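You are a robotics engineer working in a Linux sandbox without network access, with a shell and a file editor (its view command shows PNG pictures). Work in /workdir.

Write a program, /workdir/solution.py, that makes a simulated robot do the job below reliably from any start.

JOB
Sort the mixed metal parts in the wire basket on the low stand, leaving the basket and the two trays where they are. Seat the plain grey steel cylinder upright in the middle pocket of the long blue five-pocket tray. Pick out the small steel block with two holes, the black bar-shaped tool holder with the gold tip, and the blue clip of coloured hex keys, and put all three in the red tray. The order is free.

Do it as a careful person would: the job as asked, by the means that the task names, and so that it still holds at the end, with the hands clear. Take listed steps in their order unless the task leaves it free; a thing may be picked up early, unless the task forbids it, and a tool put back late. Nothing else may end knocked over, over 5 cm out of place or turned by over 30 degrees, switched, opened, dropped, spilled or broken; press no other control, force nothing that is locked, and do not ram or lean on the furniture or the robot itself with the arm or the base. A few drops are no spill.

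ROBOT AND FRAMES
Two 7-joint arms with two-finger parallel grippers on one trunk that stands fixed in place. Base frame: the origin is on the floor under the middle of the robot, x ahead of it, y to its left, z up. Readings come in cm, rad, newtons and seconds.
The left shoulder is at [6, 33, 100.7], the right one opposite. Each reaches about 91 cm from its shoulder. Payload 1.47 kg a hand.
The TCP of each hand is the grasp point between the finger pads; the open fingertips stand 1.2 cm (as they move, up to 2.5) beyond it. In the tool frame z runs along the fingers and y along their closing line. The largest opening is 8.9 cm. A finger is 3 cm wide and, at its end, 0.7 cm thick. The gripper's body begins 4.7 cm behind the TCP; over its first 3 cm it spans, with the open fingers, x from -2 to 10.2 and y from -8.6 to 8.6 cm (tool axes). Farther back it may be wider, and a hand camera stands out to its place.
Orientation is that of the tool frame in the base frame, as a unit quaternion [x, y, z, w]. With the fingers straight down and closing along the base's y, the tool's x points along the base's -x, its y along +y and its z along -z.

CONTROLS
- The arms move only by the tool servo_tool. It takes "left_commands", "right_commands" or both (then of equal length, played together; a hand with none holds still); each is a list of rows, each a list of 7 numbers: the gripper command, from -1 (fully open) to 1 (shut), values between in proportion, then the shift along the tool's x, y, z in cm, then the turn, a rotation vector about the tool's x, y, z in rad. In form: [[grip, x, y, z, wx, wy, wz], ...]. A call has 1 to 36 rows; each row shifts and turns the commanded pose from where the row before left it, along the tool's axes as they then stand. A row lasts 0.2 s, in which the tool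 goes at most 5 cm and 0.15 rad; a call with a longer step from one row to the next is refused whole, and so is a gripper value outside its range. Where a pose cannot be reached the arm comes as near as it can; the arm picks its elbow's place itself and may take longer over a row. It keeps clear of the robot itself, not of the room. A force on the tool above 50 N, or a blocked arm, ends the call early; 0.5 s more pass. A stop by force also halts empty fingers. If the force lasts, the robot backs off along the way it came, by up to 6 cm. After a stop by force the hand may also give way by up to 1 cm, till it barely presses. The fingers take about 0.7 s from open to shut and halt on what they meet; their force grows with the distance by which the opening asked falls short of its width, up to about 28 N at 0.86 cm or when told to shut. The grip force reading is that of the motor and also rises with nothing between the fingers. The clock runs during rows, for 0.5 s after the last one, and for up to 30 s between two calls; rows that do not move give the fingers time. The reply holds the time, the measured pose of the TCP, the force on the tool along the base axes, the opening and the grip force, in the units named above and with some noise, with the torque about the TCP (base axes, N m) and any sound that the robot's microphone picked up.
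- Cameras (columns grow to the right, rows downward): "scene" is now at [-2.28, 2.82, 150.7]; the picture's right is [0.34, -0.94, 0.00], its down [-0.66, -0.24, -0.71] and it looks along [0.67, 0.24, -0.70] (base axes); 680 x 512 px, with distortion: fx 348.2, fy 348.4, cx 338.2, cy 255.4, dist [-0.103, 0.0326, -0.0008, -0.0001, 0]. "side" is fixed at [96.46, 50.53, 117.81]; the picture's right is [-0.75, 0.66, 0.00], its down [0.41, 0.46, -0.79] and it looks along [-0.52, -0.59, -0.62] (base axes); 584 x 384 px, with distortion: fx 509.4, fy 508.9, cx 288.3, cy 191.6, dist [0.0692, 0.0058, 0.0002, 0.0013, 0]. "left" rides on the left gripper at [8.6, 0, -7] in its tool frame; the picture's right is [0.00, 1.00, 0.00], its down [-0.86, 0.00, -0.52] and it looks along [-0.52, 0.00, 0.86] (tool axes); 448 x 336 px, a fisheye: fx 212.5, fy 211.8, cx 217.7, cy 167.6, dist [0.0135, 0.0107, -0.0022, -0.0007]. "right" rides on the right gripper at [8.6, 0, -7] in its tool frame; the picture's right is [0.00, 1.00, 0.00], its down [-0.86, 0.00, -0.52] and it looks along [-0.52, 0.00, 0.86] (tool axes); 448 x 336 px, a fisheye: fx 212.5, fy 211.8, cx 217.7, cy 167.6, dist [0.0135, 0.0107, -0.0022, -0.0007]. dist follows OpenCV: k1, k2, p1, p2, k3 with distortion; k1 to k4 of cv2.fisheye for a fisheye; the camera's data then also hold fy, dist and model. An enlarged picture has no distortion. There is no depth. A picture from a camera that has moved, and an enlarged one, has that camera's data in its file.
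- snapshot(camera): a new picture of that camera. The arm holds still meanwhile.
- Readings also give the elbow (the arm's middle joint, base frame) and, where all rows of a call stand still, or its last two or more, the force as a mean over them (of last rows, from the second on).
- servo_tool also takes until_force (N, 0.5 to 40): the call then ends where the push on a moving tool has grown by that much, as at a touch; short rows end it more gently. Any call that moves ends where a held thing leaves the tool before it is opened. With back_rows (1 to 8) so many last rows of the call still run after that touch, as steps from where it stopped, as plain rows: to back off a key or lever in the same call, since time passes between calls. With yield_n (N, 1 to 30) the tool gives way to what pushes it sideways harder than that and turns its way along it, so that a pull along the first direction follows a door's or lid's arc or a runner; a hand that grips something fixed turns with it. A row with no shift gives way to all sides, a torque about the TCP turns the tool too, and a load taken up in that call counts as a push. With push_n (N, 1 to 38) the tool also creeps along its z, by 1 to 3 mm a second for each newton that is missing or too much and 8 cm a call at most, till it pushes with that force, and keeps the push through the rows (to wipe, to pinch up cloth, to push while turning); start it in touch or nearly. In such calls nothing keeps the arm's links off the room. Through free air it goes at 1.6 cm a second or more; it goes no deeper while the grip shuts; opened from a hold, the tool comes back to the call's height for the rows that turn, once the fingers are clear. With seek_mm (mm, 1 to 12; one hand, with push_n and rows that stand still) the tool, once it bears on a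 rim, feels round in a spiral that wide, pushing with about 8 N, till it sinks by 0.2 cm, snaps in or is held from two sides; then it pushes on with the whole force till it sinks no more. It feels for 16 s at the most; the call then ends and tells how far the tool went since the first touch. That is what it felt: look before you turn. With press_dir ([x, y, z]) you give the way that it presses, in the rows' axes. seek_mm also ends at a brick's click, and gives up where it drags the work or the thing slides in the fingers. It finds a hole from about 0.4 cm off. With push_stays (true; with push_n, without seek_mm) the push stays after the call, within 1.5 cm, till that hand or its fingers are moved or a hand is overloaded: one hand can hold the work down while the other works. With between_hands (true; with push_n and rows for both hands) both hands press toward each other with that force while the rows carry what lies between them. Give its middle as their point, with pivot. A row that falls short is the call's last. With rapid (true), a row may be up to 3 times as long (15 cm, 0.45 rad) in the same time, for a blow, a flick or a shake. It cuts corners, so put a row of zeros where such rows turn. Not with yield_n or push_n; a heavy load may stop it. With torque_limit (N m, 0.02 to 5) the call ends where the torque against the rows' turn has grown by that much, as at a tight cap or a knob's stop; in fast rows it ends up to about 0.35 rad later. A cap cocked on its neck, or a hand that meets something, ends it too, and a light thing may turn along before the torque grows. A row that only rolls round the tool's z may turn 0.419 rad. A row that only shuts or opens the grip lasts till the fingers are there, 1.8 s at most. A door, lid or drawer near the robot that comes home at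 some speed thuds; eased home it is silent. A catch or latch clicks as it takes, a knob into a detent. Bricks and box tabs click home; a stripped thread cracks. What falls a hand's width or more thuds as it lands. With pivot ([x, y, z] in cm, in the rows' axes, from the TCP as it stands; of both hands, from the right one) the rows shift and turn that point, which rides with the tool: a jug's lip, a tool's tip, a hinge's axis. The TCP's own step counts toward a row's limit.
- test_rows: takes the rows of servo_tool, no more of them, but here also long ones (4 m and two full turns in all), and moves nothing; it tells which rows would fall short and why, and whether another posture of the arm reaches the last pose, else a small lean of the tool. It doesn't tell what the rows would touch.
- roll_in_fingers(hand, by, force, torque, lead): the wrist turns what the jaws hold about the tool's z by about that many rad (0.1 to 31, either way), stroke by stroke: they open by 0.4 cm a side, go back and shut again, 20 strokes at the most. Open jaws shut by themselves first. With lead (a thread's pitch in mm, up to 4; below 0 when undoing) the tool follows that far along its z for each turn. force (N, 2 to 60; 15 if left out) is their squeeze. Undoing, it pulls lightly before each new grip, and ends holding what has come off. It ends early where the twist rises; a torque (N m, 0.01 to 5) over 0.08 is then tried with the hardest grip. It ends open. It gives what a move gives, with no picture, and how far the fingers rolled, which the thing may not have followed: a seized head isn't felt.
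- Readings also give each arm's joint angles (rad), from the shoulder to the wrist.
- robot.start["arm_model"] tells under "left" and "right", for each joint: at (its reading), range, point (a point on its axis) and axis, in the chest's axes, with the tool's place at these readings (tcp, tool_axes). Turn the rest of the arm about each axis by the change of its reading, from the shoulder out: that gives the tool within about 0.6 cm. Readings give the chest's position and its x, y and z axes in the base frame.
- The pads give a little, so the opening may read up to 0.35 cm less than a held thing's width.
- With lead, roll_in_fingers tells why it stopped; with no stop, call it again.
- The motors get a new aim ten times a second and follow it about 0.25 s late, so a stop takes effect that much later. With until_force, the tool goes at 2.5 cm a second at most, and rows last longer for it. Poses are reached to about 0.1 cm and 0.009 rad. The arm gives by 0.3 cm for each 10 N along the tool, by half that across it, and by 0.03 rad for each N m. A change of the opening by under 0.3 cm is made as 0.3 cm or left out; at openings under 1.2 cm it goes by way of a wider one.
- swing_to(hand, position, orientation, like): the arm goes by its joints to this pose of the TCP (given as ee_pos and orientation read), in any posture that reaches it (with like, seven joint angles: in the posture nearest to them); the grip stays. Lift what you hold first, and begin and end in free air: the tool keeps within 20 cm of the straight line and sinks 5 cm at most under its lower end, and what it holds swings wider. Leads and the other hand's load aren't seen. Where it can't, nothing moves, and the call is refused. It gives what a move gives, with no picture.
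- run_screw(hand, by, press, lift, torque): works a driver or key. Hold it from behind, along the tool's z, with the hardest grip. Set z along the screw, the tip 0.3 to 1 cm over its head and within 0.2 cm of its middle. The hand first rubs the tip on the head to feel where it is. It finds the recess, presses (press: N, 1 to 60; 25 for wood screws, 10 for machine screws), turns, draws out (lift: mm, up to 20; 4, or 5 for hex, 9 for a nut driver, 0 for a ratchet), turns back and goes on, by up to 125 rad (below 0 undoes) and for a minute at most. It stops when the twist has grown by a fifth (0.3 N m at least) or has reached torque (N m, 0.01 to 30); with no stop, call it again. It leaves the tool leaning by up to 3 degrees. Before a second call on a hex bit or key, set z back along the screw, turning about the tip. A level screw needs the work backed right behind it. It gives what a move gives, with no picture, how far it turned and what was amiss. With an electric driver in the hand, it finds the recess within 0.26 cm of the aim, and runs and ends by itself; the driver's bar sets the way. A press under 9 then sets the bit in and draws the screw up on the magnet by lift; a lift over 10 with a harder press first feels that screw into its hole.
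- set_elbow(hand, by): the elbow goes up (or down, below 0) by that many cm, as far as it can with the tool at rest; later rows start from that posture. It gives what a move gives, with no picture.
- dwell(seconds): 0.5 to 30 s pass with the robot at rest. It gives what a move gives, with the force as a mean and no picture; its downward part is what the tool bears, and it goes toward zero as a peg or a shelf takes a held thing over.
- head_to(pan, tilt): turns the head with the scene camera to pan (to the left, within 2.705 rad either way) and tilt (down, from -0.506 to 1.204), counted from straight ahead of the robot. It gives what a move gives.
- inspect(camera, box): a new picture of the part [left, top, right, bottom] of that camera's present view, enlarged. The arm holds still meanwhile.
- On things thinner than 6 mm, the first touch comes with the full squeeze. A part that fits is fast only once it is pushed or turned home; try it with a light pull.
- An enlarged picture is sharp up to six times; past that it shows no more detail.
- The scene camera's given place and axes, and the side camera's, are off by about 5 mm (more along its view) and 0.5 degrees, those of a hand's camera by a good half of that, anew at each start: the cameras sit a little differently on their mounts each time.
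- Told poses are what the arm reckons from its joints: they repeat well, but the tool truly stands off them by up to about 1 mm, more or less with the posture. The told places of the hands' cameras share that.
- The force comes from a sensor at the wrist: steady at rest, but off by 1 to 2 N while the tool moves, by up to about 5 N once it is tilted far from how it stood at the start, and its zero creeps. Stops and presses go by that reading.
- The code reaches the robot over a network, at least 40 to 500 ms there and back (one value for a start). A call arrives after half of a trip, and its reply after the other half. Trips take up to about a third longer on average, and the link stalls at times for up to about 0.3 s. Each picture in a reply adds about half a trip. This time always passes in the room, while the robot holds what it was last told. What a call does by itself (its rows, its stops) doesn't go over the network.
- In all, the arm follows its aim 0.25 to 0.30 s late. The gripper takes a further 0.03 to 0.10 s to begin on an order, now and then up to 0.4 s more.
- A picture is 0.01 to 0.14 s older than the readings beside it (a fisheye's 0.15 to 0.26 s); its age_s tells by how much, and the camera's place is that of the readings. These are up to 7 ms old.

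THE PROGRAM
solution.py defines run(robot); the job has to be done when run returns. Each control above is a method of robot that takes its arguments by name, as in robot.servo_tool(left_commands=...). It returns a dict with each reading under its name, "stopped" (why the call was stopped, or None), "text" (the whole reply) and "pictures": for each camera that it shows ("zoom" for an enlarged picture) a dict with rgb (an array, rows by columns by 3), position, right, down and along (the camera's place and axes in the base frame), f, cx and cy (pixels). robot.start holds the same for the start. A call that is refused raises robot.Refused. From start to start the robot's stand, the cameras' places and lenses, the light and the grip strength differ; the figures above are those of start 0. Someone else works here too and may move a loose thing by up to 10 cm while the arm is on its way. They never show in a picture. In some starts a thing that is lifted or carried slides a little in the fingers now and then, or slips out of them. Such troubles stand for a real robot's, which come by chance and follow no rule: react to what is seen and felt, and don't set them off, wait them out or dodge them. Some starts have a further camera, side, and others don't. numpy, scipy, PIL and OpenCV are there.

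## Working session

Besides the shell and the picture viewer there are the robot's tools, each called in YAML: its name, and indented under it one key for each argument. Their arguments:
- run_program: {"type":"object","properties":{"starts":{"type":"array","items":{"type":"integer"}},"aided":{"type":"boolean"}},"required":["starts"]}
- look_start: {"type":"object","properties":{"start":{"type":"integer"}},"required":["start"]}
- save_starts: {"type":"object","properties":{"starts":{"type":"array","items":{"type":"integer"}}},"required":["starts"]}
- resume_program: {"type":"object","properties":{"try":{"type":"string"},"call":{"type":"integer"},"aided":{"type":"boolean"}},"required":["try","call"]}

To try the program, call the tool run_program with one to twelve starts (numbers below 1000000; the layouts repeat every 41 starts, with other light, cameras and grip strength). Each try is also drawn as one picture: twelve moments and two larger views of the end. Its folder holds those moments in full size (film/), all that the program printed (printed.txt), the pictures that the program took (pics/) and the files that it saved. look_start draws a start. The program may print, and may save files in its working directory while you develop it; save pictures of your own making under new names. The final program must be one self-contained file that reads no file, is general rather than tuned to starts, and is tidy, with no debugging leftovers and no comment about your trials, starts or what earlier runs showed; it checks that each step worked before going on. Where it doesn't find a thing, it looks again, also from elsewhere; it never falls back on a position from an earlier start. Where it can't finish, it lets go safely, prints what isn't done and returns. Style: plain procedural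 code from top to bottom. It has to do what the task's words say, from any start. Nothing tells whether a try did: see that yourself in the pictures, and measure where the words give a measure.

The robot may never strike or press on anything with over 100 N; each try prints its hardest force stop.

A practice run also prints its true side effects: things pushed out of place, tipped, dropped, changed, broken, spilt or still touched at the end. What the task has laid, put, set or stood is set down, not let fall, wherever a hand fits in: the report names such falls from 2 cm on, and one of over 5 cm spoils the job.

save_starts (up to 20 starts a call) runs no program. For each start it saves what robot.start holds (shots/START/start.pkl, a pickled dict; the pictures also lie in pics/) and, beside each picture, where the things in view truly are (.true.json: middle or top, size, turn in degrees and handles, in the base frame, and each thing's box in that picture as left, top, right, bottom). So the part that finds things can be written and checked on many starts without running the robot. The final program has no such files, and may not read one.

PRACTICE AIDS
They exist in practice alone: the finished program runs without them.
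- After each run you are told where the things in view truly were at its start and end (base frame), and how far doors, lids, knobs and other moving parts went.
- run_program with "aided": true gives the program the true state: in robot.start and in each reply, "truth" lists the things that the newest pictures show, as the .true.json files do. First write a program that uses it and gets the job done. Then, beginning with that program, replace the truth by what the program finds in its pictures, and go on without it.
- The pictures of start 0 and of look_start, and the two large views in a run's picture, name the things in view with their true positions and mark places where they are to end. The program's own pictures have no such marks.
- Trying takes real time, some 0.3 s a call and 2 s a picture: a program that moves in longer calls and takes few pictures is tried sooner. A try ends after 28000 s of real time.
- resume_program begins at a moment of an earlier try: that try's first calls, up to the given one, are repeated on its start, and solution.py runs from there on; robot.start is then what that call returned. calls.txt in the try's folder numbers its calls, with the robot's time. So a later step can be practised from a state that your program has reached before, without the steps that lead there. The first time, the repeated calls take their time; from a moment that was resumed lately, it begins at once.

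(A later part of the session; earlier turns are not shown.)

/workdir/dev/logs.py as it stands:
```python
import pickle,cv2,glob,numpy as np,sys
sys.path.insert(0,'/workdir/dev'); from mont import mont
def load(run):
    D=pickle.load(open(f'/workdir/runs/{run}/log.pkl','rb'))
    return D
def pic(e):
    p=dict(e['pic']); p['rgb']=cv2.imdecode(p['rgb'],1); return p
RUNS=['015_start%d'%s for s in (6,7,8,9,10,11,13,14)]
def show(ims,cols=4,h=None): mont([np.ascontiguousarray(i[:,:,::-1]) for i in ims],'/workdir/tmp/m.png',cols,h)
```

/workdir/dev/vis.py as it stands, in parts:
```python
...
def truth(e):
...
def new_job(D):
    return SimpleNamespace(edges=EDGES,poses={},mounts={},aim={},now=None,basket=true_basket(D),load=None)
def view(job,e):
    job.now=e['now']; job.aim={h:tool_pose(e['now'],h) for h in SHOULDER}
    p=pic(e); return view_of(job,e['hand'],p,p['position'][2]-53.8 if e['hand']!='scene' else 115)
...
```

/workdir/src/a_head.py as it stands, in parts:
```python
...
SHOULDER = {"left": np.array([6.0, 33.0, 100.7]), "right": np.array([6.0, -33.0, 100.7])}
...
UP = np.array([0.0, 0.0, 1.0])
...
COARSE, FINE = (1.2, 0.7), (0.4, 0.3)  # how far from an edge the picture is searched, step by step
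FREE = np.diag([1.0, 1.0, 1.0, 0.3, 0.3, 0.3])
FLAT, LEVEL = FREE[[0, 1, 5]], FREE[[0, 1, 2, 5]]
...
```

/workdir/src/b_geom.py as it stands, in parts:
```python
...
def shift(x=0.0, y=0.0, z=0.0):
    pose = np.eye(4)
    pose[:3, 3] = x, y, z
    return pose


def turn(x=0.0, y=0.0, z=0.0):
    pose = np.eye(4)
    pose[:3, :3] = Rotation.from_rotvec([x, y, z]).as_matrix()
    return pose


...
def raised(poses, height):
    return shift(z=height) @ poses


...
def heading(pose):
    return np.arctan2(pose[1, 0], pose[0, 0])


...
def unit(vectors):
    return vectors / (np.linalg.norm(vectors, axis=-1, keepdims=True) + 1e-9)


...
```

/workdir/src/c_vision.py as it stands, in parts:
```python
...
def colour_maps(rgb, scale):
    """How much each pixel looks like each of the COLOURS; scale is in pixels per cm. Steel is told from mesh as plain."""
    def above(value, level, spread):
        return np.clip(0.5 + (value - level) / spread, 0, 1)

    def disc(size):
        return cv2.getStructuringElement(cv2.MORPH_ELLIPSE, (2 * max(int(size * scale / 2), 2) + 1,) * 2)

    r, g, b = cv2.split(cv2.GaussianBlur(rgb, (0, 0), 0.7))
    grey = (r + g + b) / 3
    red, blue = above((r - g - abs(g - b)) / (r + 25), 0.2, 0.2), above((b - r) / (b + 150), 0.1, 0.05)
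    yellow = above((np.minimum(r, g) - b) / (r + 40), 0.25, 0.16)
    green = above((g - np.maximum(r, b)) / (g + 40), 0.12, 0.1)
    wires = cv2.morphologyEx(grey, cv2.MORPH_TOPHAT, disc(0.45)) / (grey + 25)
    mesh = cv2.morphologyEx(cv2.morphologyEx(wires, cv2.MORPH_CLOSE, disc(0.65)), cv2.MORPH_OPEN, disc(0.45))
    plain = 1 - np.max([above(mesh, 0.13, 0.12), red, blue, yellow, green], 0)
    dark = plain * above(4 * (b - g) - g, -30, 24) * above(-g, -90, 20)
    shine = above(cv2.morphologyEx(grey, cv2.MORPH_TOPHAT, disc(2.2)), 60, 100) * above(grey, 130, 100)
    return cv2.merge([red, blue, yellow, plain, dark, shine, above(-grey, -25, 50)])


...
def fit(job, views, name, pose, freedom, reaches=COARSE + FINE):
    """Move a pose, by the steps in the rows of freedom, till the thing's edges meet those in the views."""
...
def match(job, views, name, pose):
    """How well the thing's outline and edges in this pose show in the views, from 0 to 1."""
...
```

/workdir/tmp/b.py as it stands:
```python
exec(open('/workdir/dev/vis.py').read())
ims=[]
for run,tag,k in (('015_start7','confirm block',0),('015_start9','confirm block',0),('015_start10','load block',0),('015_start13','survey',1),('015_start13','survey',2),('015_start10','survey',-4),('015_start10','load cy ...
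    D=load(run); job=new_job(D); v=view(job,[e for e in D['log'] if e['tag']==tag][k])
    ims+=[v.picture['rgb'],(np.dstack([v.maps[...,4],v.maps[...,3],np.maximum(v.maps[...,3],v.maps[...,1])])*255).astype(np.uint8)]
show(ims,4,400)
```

View /workdir/tmp/m.png

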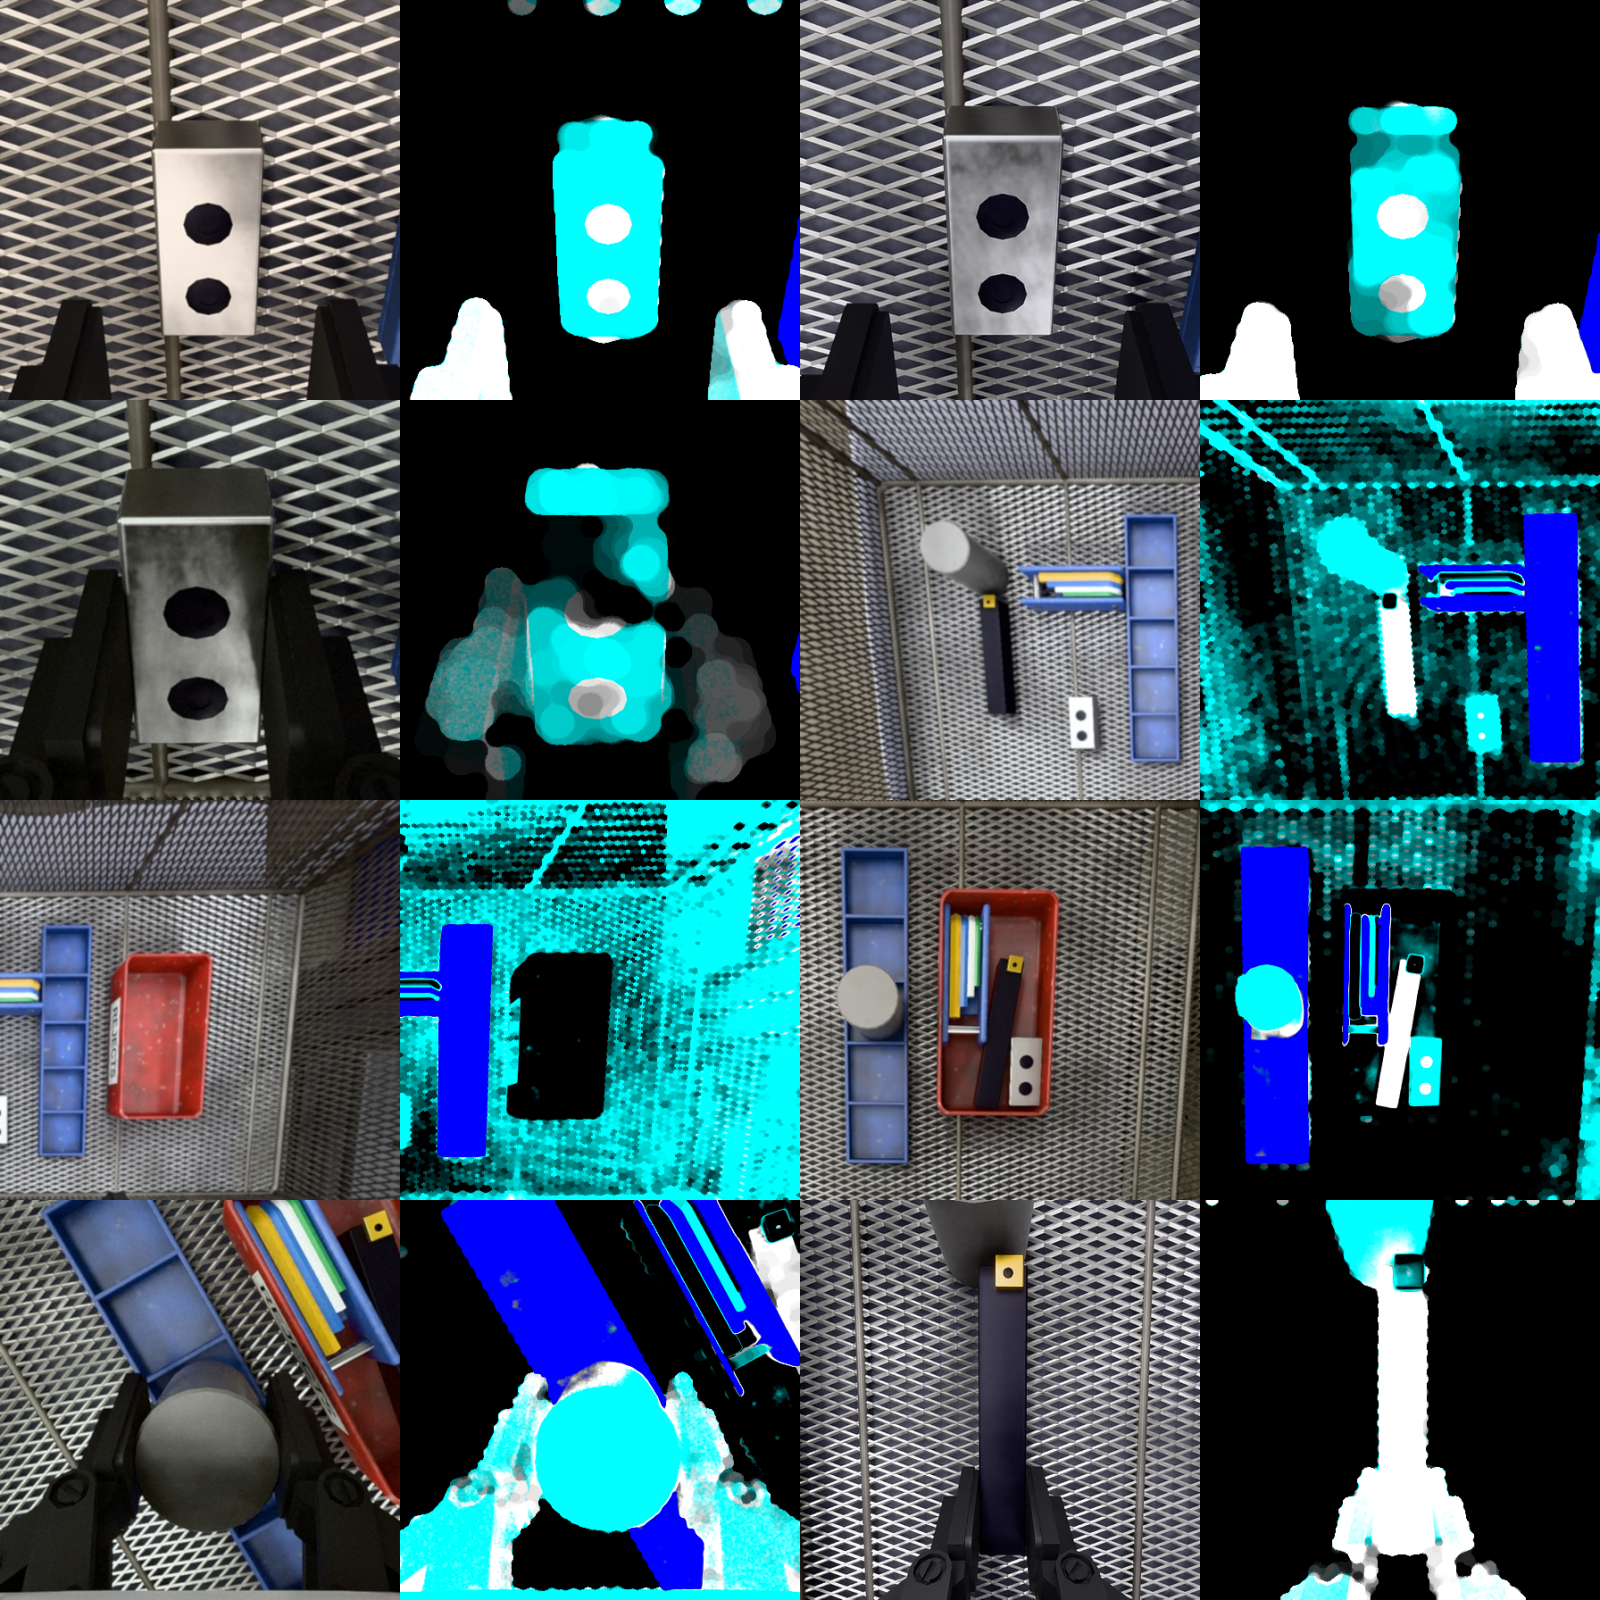

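```bash
cd /workdir; python3 - <<'E'
s=open('/workdir/src/c_vision.py').read()
s=s.replace("above(mesh, 0.13, 0.12)","above(mesh / (np.percentile(mesh, 80) + 0.01), 0.42, 0.4)").replace("cv2.GaussianBlur(rgb, (0, 0), 0.7)","cv2.GaussianBlur(rgb, (0, 0), max(0.6, 0.03 * scale))")
open('/workdir/src/c_vision.py','w').write(s)
E
python3 tmp/b.py
```

```text
(no output)
```

View /workdir/tmp/m.png

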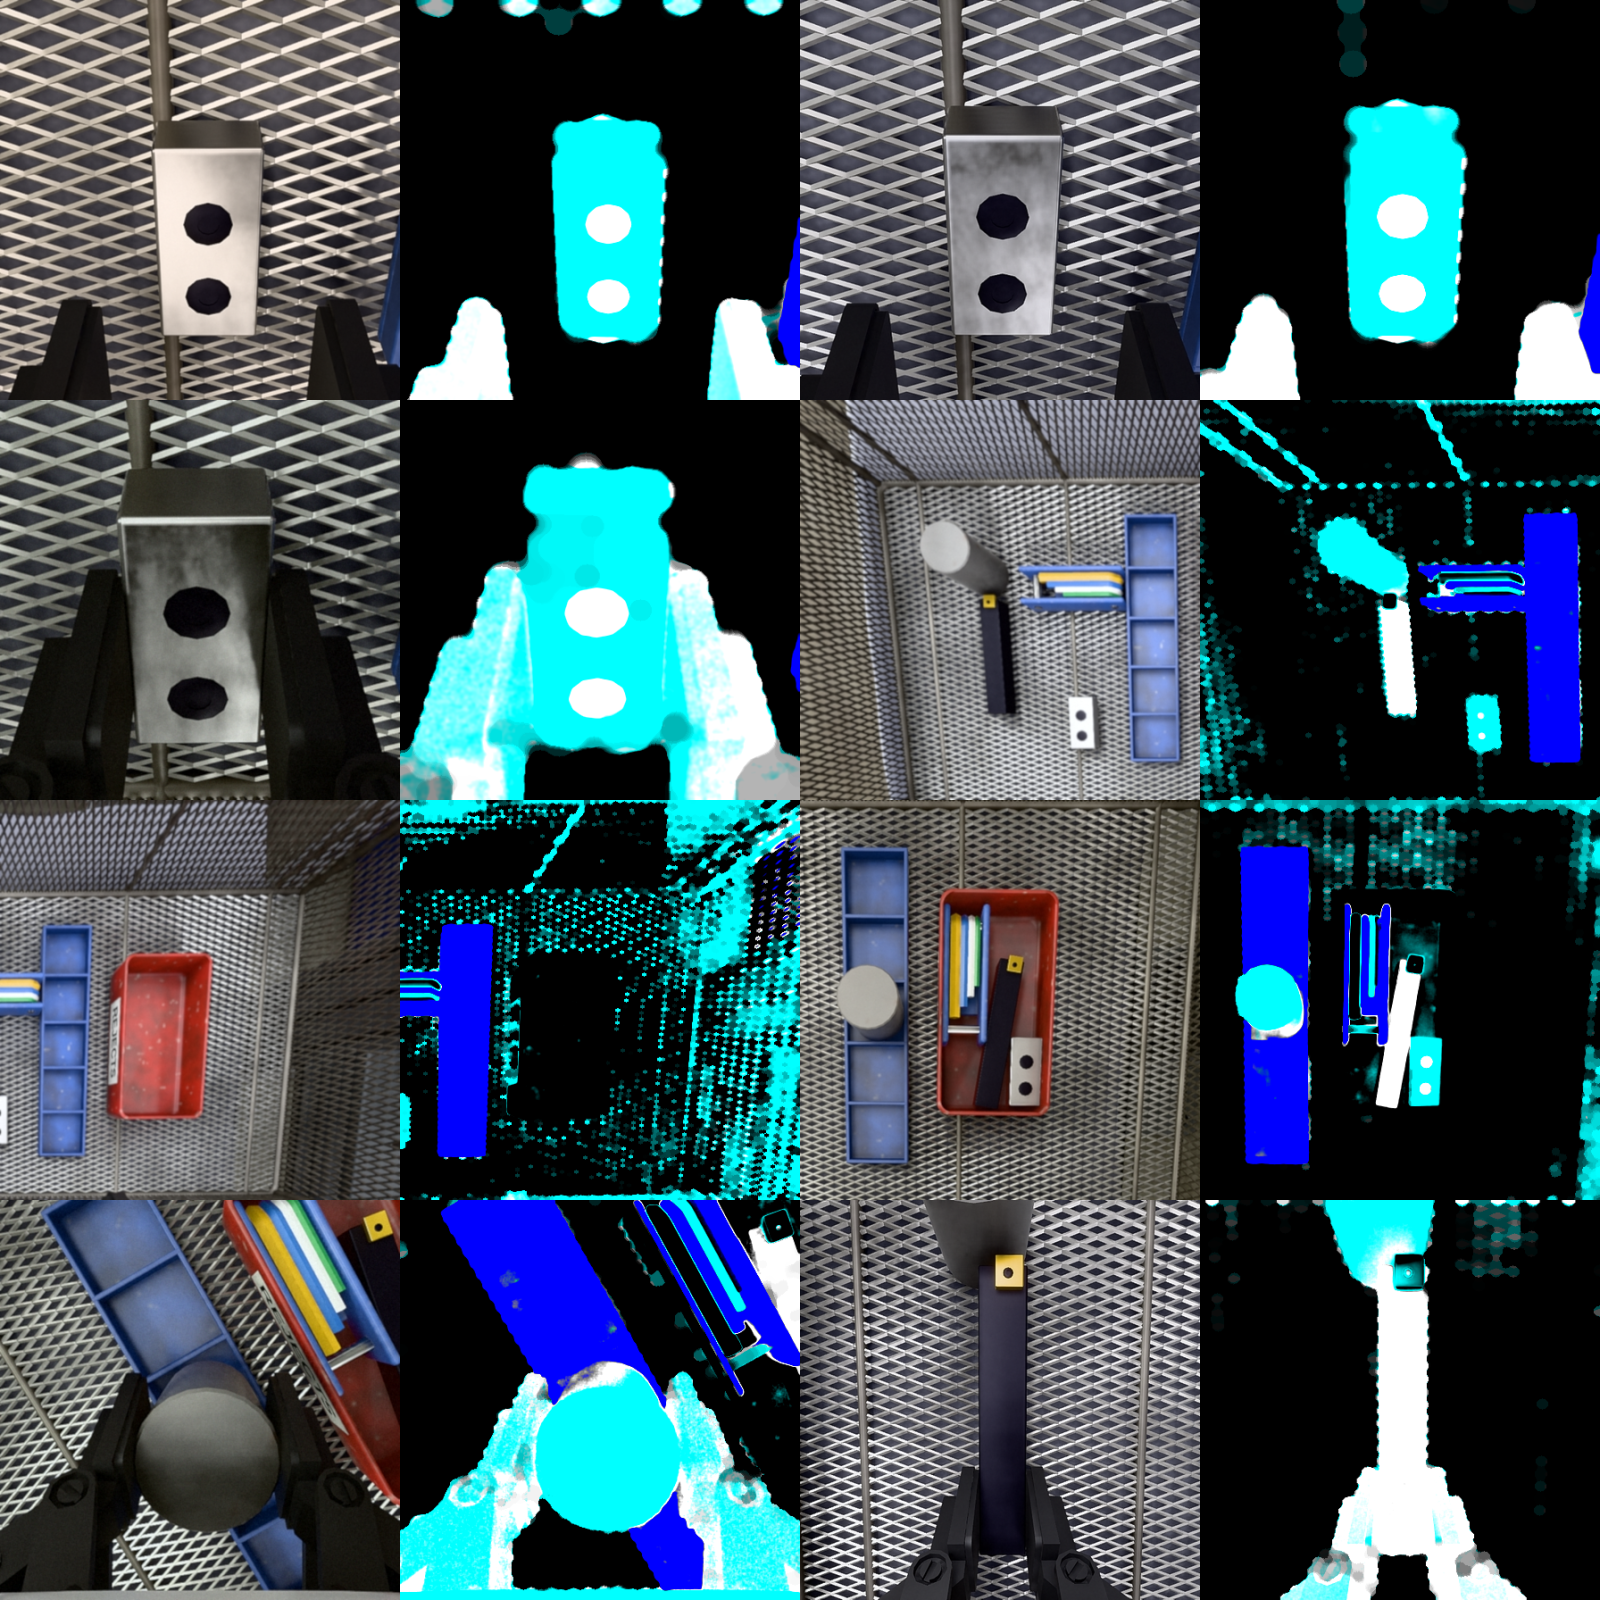

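```bash
cd /workdir; python3 - <<'E'
s=open('/workdir/src/c_vision.py').read()
s+='''

def refit(job, views, name, guesses, freedom):
    """The best of the fits that start at these poses, and how well it shows."""
    poses = [fit(job, views, name, pose, freedom, reaches) for pose in guesses for reaches in (FINE, COARSE + FINE)]
    scores = [match(job, views, name, pose) for pose in poses]
    return poses[np.argmax(scores)], max(scores)


def locate_held(job, view, name, tool, expected):
    """The pose of a thing between the pads, where it can slide and swing, and how well it shows."""
    across = tool[:3, 1]
    ahead = unit(np.cross(across, UP))
    level = np.array([[*ahead, 0, 0, 0], [*across, 0, 0, 0]])
    steady, score = refit(job, [view], name, [expected], level)
    pads = tool @ shift(z=1.5)
    guesses = [raised(pads @ turn(y=swing) @ np.linalg.inv(pads) @ expected, -slide)
               for swing, slide in product((0, 0.25, -0.25, 0.5, -0.5), (0, 0.9, 1.8))]
    loose, better = refit(job, [view], name, guesses, np.array([level[0], FREE[2], [0, 0, 0, *(0.3 * across)]]))
    return (steady, score) if score > 0.9 * better else (loose, better)
'''
open('/workdir/src/c_vision.py','w').write(s)
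E
cat > dev/t_load.py <<'E'
exec(open('/workdir/dev/vis.py').read())
M=pickle.load(open('tmp/mounts.pkl','rb')); ims=[]
for run in sys.argv[1].split(','):
    D=load(run); job=new_job(D); job.mounts={h:M[run,h] for h in SHOULDER}
    for i,e in enumerate(D['log']):
        if e['tag'][:4]=='load':
            n=e['tag'][5:]; v=view(job,e); T,tl=truth(e); job.poses={k:p for k,p in T.items() if k!=n}; tool=job.aim[e['hand']]; t0=time.time()
            if n not in T: continue
            P0=tool@e['load']['held']; P0=max((P0@turn(z=z) for z in (0,np.pi)),key=lambda P:match(job,[v],n,fit(job,[v],n,P,FLAT)))
            P,sc=locate_held(job,v,n,tool,P0); F=shift(*T[n][:3,3])@turn(z=heading(tool))
            tilt=lambda P:np.degrees(np.arccos(min(abs(P[2,2]),1)))
            print(run[4:],i,n,'prior',(np.linalg.inv(F)@P0)[:3,3],'%.0f'%tilt(P0),'fit',(np.linalg.inv(F)@P)[:3,3],'%.0f/%d'%(tilt(P),tl[n]),'%.2f'%sc,'loose'*int(abs(P[2,3]-P0[2,3])>.01),'%.1fs'%(time.time()-t0),flush=True)
E
export OMP_NUM_THREADS=1 OPENBLAS_NUM_THREADS=1; (python3 dev/t_load.py 015_start6,015_start7,015_start13 > tmp/o1 2>&1 &  python3 dev/t_load.py 015_start9,015_start10,012_start3 > tmp/o2 2>&1; wait); cat tmp/o1 tmp/o2 | sed 's/  */ /g'
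```

```text
start6 11 keys prior [-0.06 0.06 -0.06] 0 fit [-0.16 0. -0.06] 0/0 0.69 1.0s
start6 17 keys prior [0.2 0.01 0.08] 0 fit [0.07 0.06 0.08] 0/0 0.75 0.9s
start6 18 keys prior [ 0.01 -0.02 0.01] 1 fit [ 0.14 -0.01 0.01] 1/0 0.70 0.9s
start6 29 block prior [-0.14 0.02 0.09] 0 fit [-0.14 -0.03 0.09] 0/0 0.72 0.4s
start6 30 block prior [-0.01 -0.08 0.03] 0 fit [-0.14 -0.06 0.03] 0/0 0.73 0.4s
start6 36 block prior [ 0.18 0.06 -0.12] 0 fit [-0.07 0.1 -0.12] 0/0 0.67 0.4s
start6 37 block prior [-0.02 -0.06 0.04] 0 fit [-0.04 0. 0.04] 0/0 0.68 0.4s
start6 48 holder prior [0.21 0.01 0.04] 0 fit [0.02 0.03 0.04] 0/0 0.68 0.4s
start6 49 holder prior [-0.01 0.03 0.14] 10 fit [-0.06 -0. 0.14] 10/12 0.66 0.4s
start6 55 holder prior [-0.18 0.02 0.07] 0 fit [-0.05 0.02 0.07] 0/0 0.65 0.4s
start6 56 holder prior [ 0. 0.01 -0. ] 10 fit [-0.06 0.08 -0. ] 10/10 0.72 0.4s
start6 57 holder prior [ 0.11 -0.06 0.32] 0 fit [-0.05 0.04 0.32] 0/4 0.61 0.4s
start6 63 holder prior [0.09 0.01 0. ] 1 fit [ 0. -0.01 0. ] 1/0 0.68 0.4s
start6 64 holder prior [-0.04 -0.06 0.08] 10 fit [-0.06 0.02 0.08] 10/10 0.68 0.4s
start6 70 cylinder prior [ 0.16 -0.1 -0.07] 1 fit [-0.1 -0.05 -0.07] 1/0 0.63 0.3s
start6 71 cylinder prior [0.02 0.03 0. ] 0 fit [-0.03 -0.05 0. ] 0/0 0.60 0.3s
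start6 72 cylinder prior [0.04 0.03 0.01] 0 fit [ 0.01 -0.02 0.01] 0/1 0.64 0.3s
start7 11 keys prior [ 0.07 -0. -0.12] 0 fit [-0.22 -0.09 -0.12] 0/0 0.70 1.0s
start7 12 keys prior [-0.01 -0.07 -0.04] 0 fit [-0.18 -0.18 -0.04] 0/0 0.67 1.0s
start7 18 keys prior [-0.11 0.07 -0. ] 0 fit [-0.06 0.01 -0. ] 0/0 0.72 1.0s
start7 19 keys prior [-0.01 -0.08 -0.04] 0 fit [-0.03 -0.06 -0.04] 0/0 0.71 0.9s
start7 30 block prior [-0.03 0.04 -0.12] 0 fit [-0.15 -0.01 -0.12] 0/0 0.69 0.4s
start7 31 block prior [-0.04 -0.04 -0.05] 0 fit [-0.03 -0.06 -0.05] 0/0 0.71 0.4s
start7 37 block prior [-0.08 0.03 0.02] 0 fit [ 0.01 -0.06 0.02] 0/0 0.66 0.4s
start7 38 block prior [ 0.04 0.02 -0.03] 0 fit [-0.56 0.02 -0.92] 13/0 0.69 loose 0.4s
start7 49 holder prior [-0.14 0.07 0.06] 0 fit [-0.01 0.05 0.06] 0/0 0.68 0.4s
start7 50 holder prior [ 0. -0.07 0. ] 10 fit [-0.02 -0.03 0. ] 10/10 0.73 0.4s
start7 56 cylinder prior [0. 0.04 0.03] 0 fit [ 0.02 -0.07 0.03] 0/0 0.56 0.3s
start7 57 cylinder prior [-0.09 -0.07 -0.14] 0 fit [ 0.03 -0.07 0.08] 0/0 0.57 loose 0.3s
start13 11 keys prior [-0.08 0.02 -0.12] 0 fit [-0.03 0.13 -0.12] 0/0 0.66 0.9s
start13 12 keys prior [-0.09 0.01 -0.01] 0 fit [-0.04 0.18 -0.01] 0/0 0.64 0.9s
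start13 18 keys prior [ 0.27 -0.03 1.72] 0 fit [ 0.04 -0.03 0.12] 0/0 0.76 loose 0.9s
start13 19 keys prior [ 0.72 -0.05 1.42] 0 fit [ 0.13 -0.05 0.21] 18/20 0.60 loose 0.9s
start13 20 keys prior [ 0.12 -0.1 0.29] 0 fit [-0.13 -0.06 0.29] 0/24 0.54 1.0s
start13 26 keys prior [ 0.02 -0.02 -0.07] 0 fit [ 0.12 -0.02 -0.07] 0/0 0.69 0.9s
start13 27 keys prior [ 0. -0.06 0.01] 0 fit [ 0.1 -0.09 0.01] 0/0 0.70 0.9s
start13 41 block prior [ 0.1 -0.06 -0. ] 0 fit [-0.06 -0. -0. ] 0/4 0.67 0.4s
start13 42 block prior [0. 0.01 0.06] 0 fit [0. 0. 0.06] 0/4 0.66 0.4s
start13 56 holder prior [ 0.14 -0.06 -0.18] 0 fit [ 0.25 -0.06 -0.58] 6/0 0.52 loose 0.4s
start13 57 holder prior [0.03 0.04 0.08] 5 fit [0.01 0.07 0.08] 5/5 0.48 0.4s
start13 58 holder prior [0.01 0.02 0.03] 0 fit [0.06 0.05 0.03] 0/1 0.57 0.4s
start13 64 holder prior [ 0.01 -0.03 0.04] 0 fit [ 0.18 -0.03 -0.6 ] 4/0 0.65 loose 0.4s
start13 65 holder prior [-0.05 0.01 0.29] 5 fit [ 0.03 0.01 -0.56] 4/4 0.54 loose 0.4s
start13 66 holder prior [ 0.05 -0.03 0.03] 0 fit [ 0.02 -0.05 0.03] 0/0 0.62 0.4s
start13 72 holder prior [-0.08 -0.05 0.05] 0 fit [-0.06 -0.01 0.05] 0/0 0.57 0.4s
start13 73 holder prior [0.02 0.01 0.33] 5 fit [-0.08 0.11 0.33] 5/5 0.53 0.4s
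start13 74 holder prior [ 0.05 -0.03 -0.07] 0 fit [ 0.04 -0.03 -0.07] 0/0 0.63 0.4s
start13 80 holder prior [-0.09 -0.05 0. ] 0 fit [0.02 0.01 0. ] 0/0 0.59 0.4s
start13 86 cylinder prior [-0.01 0.03 0.02] 0 fit [0.09 0.08 0.02] 0/0 0.62 0.3s
start13 87 cylinder prior [0.08 0.02 0.3 ] 0 fit [0.12 0.08 0.3 ] 0/1 0.77 0.3s
start13 93 holder prior [-0.03 -0.07 0.16] 0 fit [ 0.04 -0.01 0.16] 0/0 0.57 0.4s
start13 94 holder prior [-0.06 0.06 -0.03] 5 fit [ 0.01 0.01 -0.03] 5/5 0.50 0.4s
start13 95 holder prior [-0.05 0.02 0.05] 0 fit [-0.01 0.07 0.05] 0/1 0.61 0.4s
start9 11 keys prior [-0.04 -0.03 -0.03] 0 fit [-0.12 -0. -0.03] 0/0 0.69 1.0s
start9 12 keys prior [ 0. 0.07 -0.01] 0 fit [-0.1 0.07 -0.01] 0/0 0.66 1.0s
start9 18 keys prior [ 0.14 -0.05 1.88] 0 fit [ 0.03 -0.05 0.08] 2/0 0.78 loose 0.9s
start9 24 keys prior [0.06 0. 0.02] 0 fit [ 0.13 -0.04 0.02] 0/0 0.72 0.9s
start9 25 keys prior [-0.01 0.04 0.23] 0 fit [0.06 0.02 0.23] 0/2 0.69 0.9s
start9 36 block prior [-0.21 -0.05 0.03] 0 fit [-0.02 -0.07 0.03] 0/0 0.71 0.4s
start9 37 block prior [ 0.04 0.08 -0.04] 0 fit [-0.01 -0.01 -0.04] 0/0 0.69 0.4s
start9 48 block prior [-0.02 -0.02 0.02] 0 fit [0.03 0.05 0.02] 0/0 0.65 0.4s
start9 49 block prior [-0. 0.01 -0. ] 0 fit [-0.27 0.01 -0.38] 8/0 0.69 loose 0.4s
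start9 60 holder prior [-0.09 0.01 -0.01] 0 fit [-0.1 -0.03 -0.01] 0/0 0.71 0.4s
start9 66 holder prior [-0.22 -0.05 -0.01] 0 fit [ 0.03 0.03 -0.01] 0/0 0.69 0.4s
start9 72 holder prior [-0.02 -0.03 0.09] 0 fit [ 0.07 -0.03 0.09] 0/0 0.66 0.4s
start9 73 holder prior [ 0.03 -0.03 -0.01] 0 fit [ 0.07 -0.03 -0.01] 0/0 0.73 0.4s
start9 74 holder prior [-0. 0.03 -0.01] 0 fit [ 0.06 0.02 -0.01] 0/0 0.75 0.4s
start9 80 holder prior [ 0.04 -0.04 -0. ] 0 fit [ 0.09 -0.02 -0. ] 0/0 0.72 0.4s
start9 81 holder prior [-0.08 0.02 -0.04] 10 fit [-0.08 0.01 -0.04] 10/10 0.72 0.4s
start9 87 cylinder prior [ 0.02 -0.03 1.65] 0 fit [ 0.07 -0.03 0.26] 1/0 0.70 loose 0.3s
start9 88 cylinder prior [ 0.11 -0.01 0.18] 0 fit [ 0.12 -0.01 0.18] 0/0 0.70 0.3s
start9 89 cylinder prior [-0.11 0.09 -0.07] 0 fit [ 0.01 0.05 -0.07] 0/0 0.73 0.3s
start10 11 keys prior [0.05 0.03 0.21] 0 fit [-0.12 -0.15 0.21] 0/0 0.70 1.0s
start10 12 keys prior [0.11 0.01 0.01] 0 fit [-0.06 -0.1 0.01] 0/0 0.67 1.0s
start10 18 keys prior [0.12 0.02 0.26] 0 fit [ 0.07 -0.04 0.26] 0/0 0.77 0.9s
start10 19 keys prior [-0.05 -0.03 0.05] 0 fit [ 0.03 -0.07 0.05] 0/0 0.74 0.9s
start10 30 block prior [-0.06 0.02 0.14] 0 fit [ 0.09 -0.1 0.14] 0/0 0.70 0.4s
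start10 31 block prior [-0.01 -0.05 -0.09] 0 fit [-0.01 -0.12 -0.09] 0/0 0.69 0.4s
start10 37 block prior [ 0.11 0. -0.08] 0 fit [-0.07 -0.01 -0.08] 0/0 0.65 0.4s
start10 38 block prior [-0.05 -0. 0.01] 0 fit [-0.05 -0.01 0.01] 0/0 0.66 0.4s
start10 49 holder prior [ 0.08 -0.01 0.04] 0 fit [0.02 0.03 0.04] 0/0 0.73 0.4s
start10 50 holder prior [-0.1 -0.04 0.11] 10 fit [-0. -0.01 0.11] 10/10 0.73 0.4s
start10 56 cylinder prior [ 0.04 0.09 -0.08] 0 fit [ 0.06 -0.01 -0.08] 0/0 0.61 0.3s
start10 57 cylinder prior [ 0. -0.07 0.02] 0 fit [ 0.09 -0.08 0.02] 0/0 0.62 0.3s
start3 11 keys prior [-0.02 -0.04 -0.11] 0 fit [-0.13 0.02 -0.11] 0/0 0.62 1.0s
start3 22 keys prior [-0.06 -0.05 0.28] 0 fit [ 0.01 -0.01 0.28] 0/1 0.75 0.9s
start3 28 keys prior [-0.05 -0.12 0.02] 0 fit [-0.08 -0.07 0.02] 0/0 0.73 0.9s
start3 34 block prior [ 0.01 -0.06 -0.05] 0 fit [-0.93 -0.05 -1.25] 15/0 0.70 loose 0.4s
start3 35 block prior [ 0.04 -0.02 0.03] 0 fit [-0.04 0.01 0.03] 0/0 0.63 0.4s
start3 41 block prior [ 0.06 -0.02 -0.01] 0 fit [-0.07 0.03 -0.01] 0/1 0.61 0.4s
start3 47 block prior [-0.03 -0.12 -0.01] 0 fit [-0.07 -0.04 -0.01] 0/0 0.63 0.4s
start3 53 block prior [-0.09 -0.07 0.03] 0 fit [-0.04 -0.01 0.03] 0/0 0.60 0.4s
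start3 59 holder prior [-0.05 -0.01 0.02] 0 fit [-0.11 0.08 0.02] 0/0 0.50 0.4s
start3 75 cylinder prior [ 0.03 -0.01 0.16] 0 fit [0.06 0.01 0.16] 0/1 0.65 0.3s
start3 76 cylinder prior [0. 0.03 0.05] 0 fit [0.01 0.09 0.05] 0/1 0.63 0.3s
start3 82 keys prior [-0.12 -0.12 0.08] 0 fit [ 0.02 -0.02 0.08] 0/2 0.66 0.9s
start3 88 keys prior [-0.16 -0.12 -0.02] 0 fit [-0.04 -0.04 -0.02] 0/0 0.66 0.9s
start3 94 keys prior [-0.14 -0.06 0.33] 0 fit [0.1 0.01 0.33] 0/1 0.66 0.9s
start3 100 keys prior [-0.07 -0.08 -0.03] 0 fit [-0.11 -0.04 -0.03] 0/1 0.65 0.9s
start3 111 block prior [ 0. -0.03 0.64] 0 fit [-0.61 -0.03 -0.07] 8/2 0.58 loose 0.4s
```

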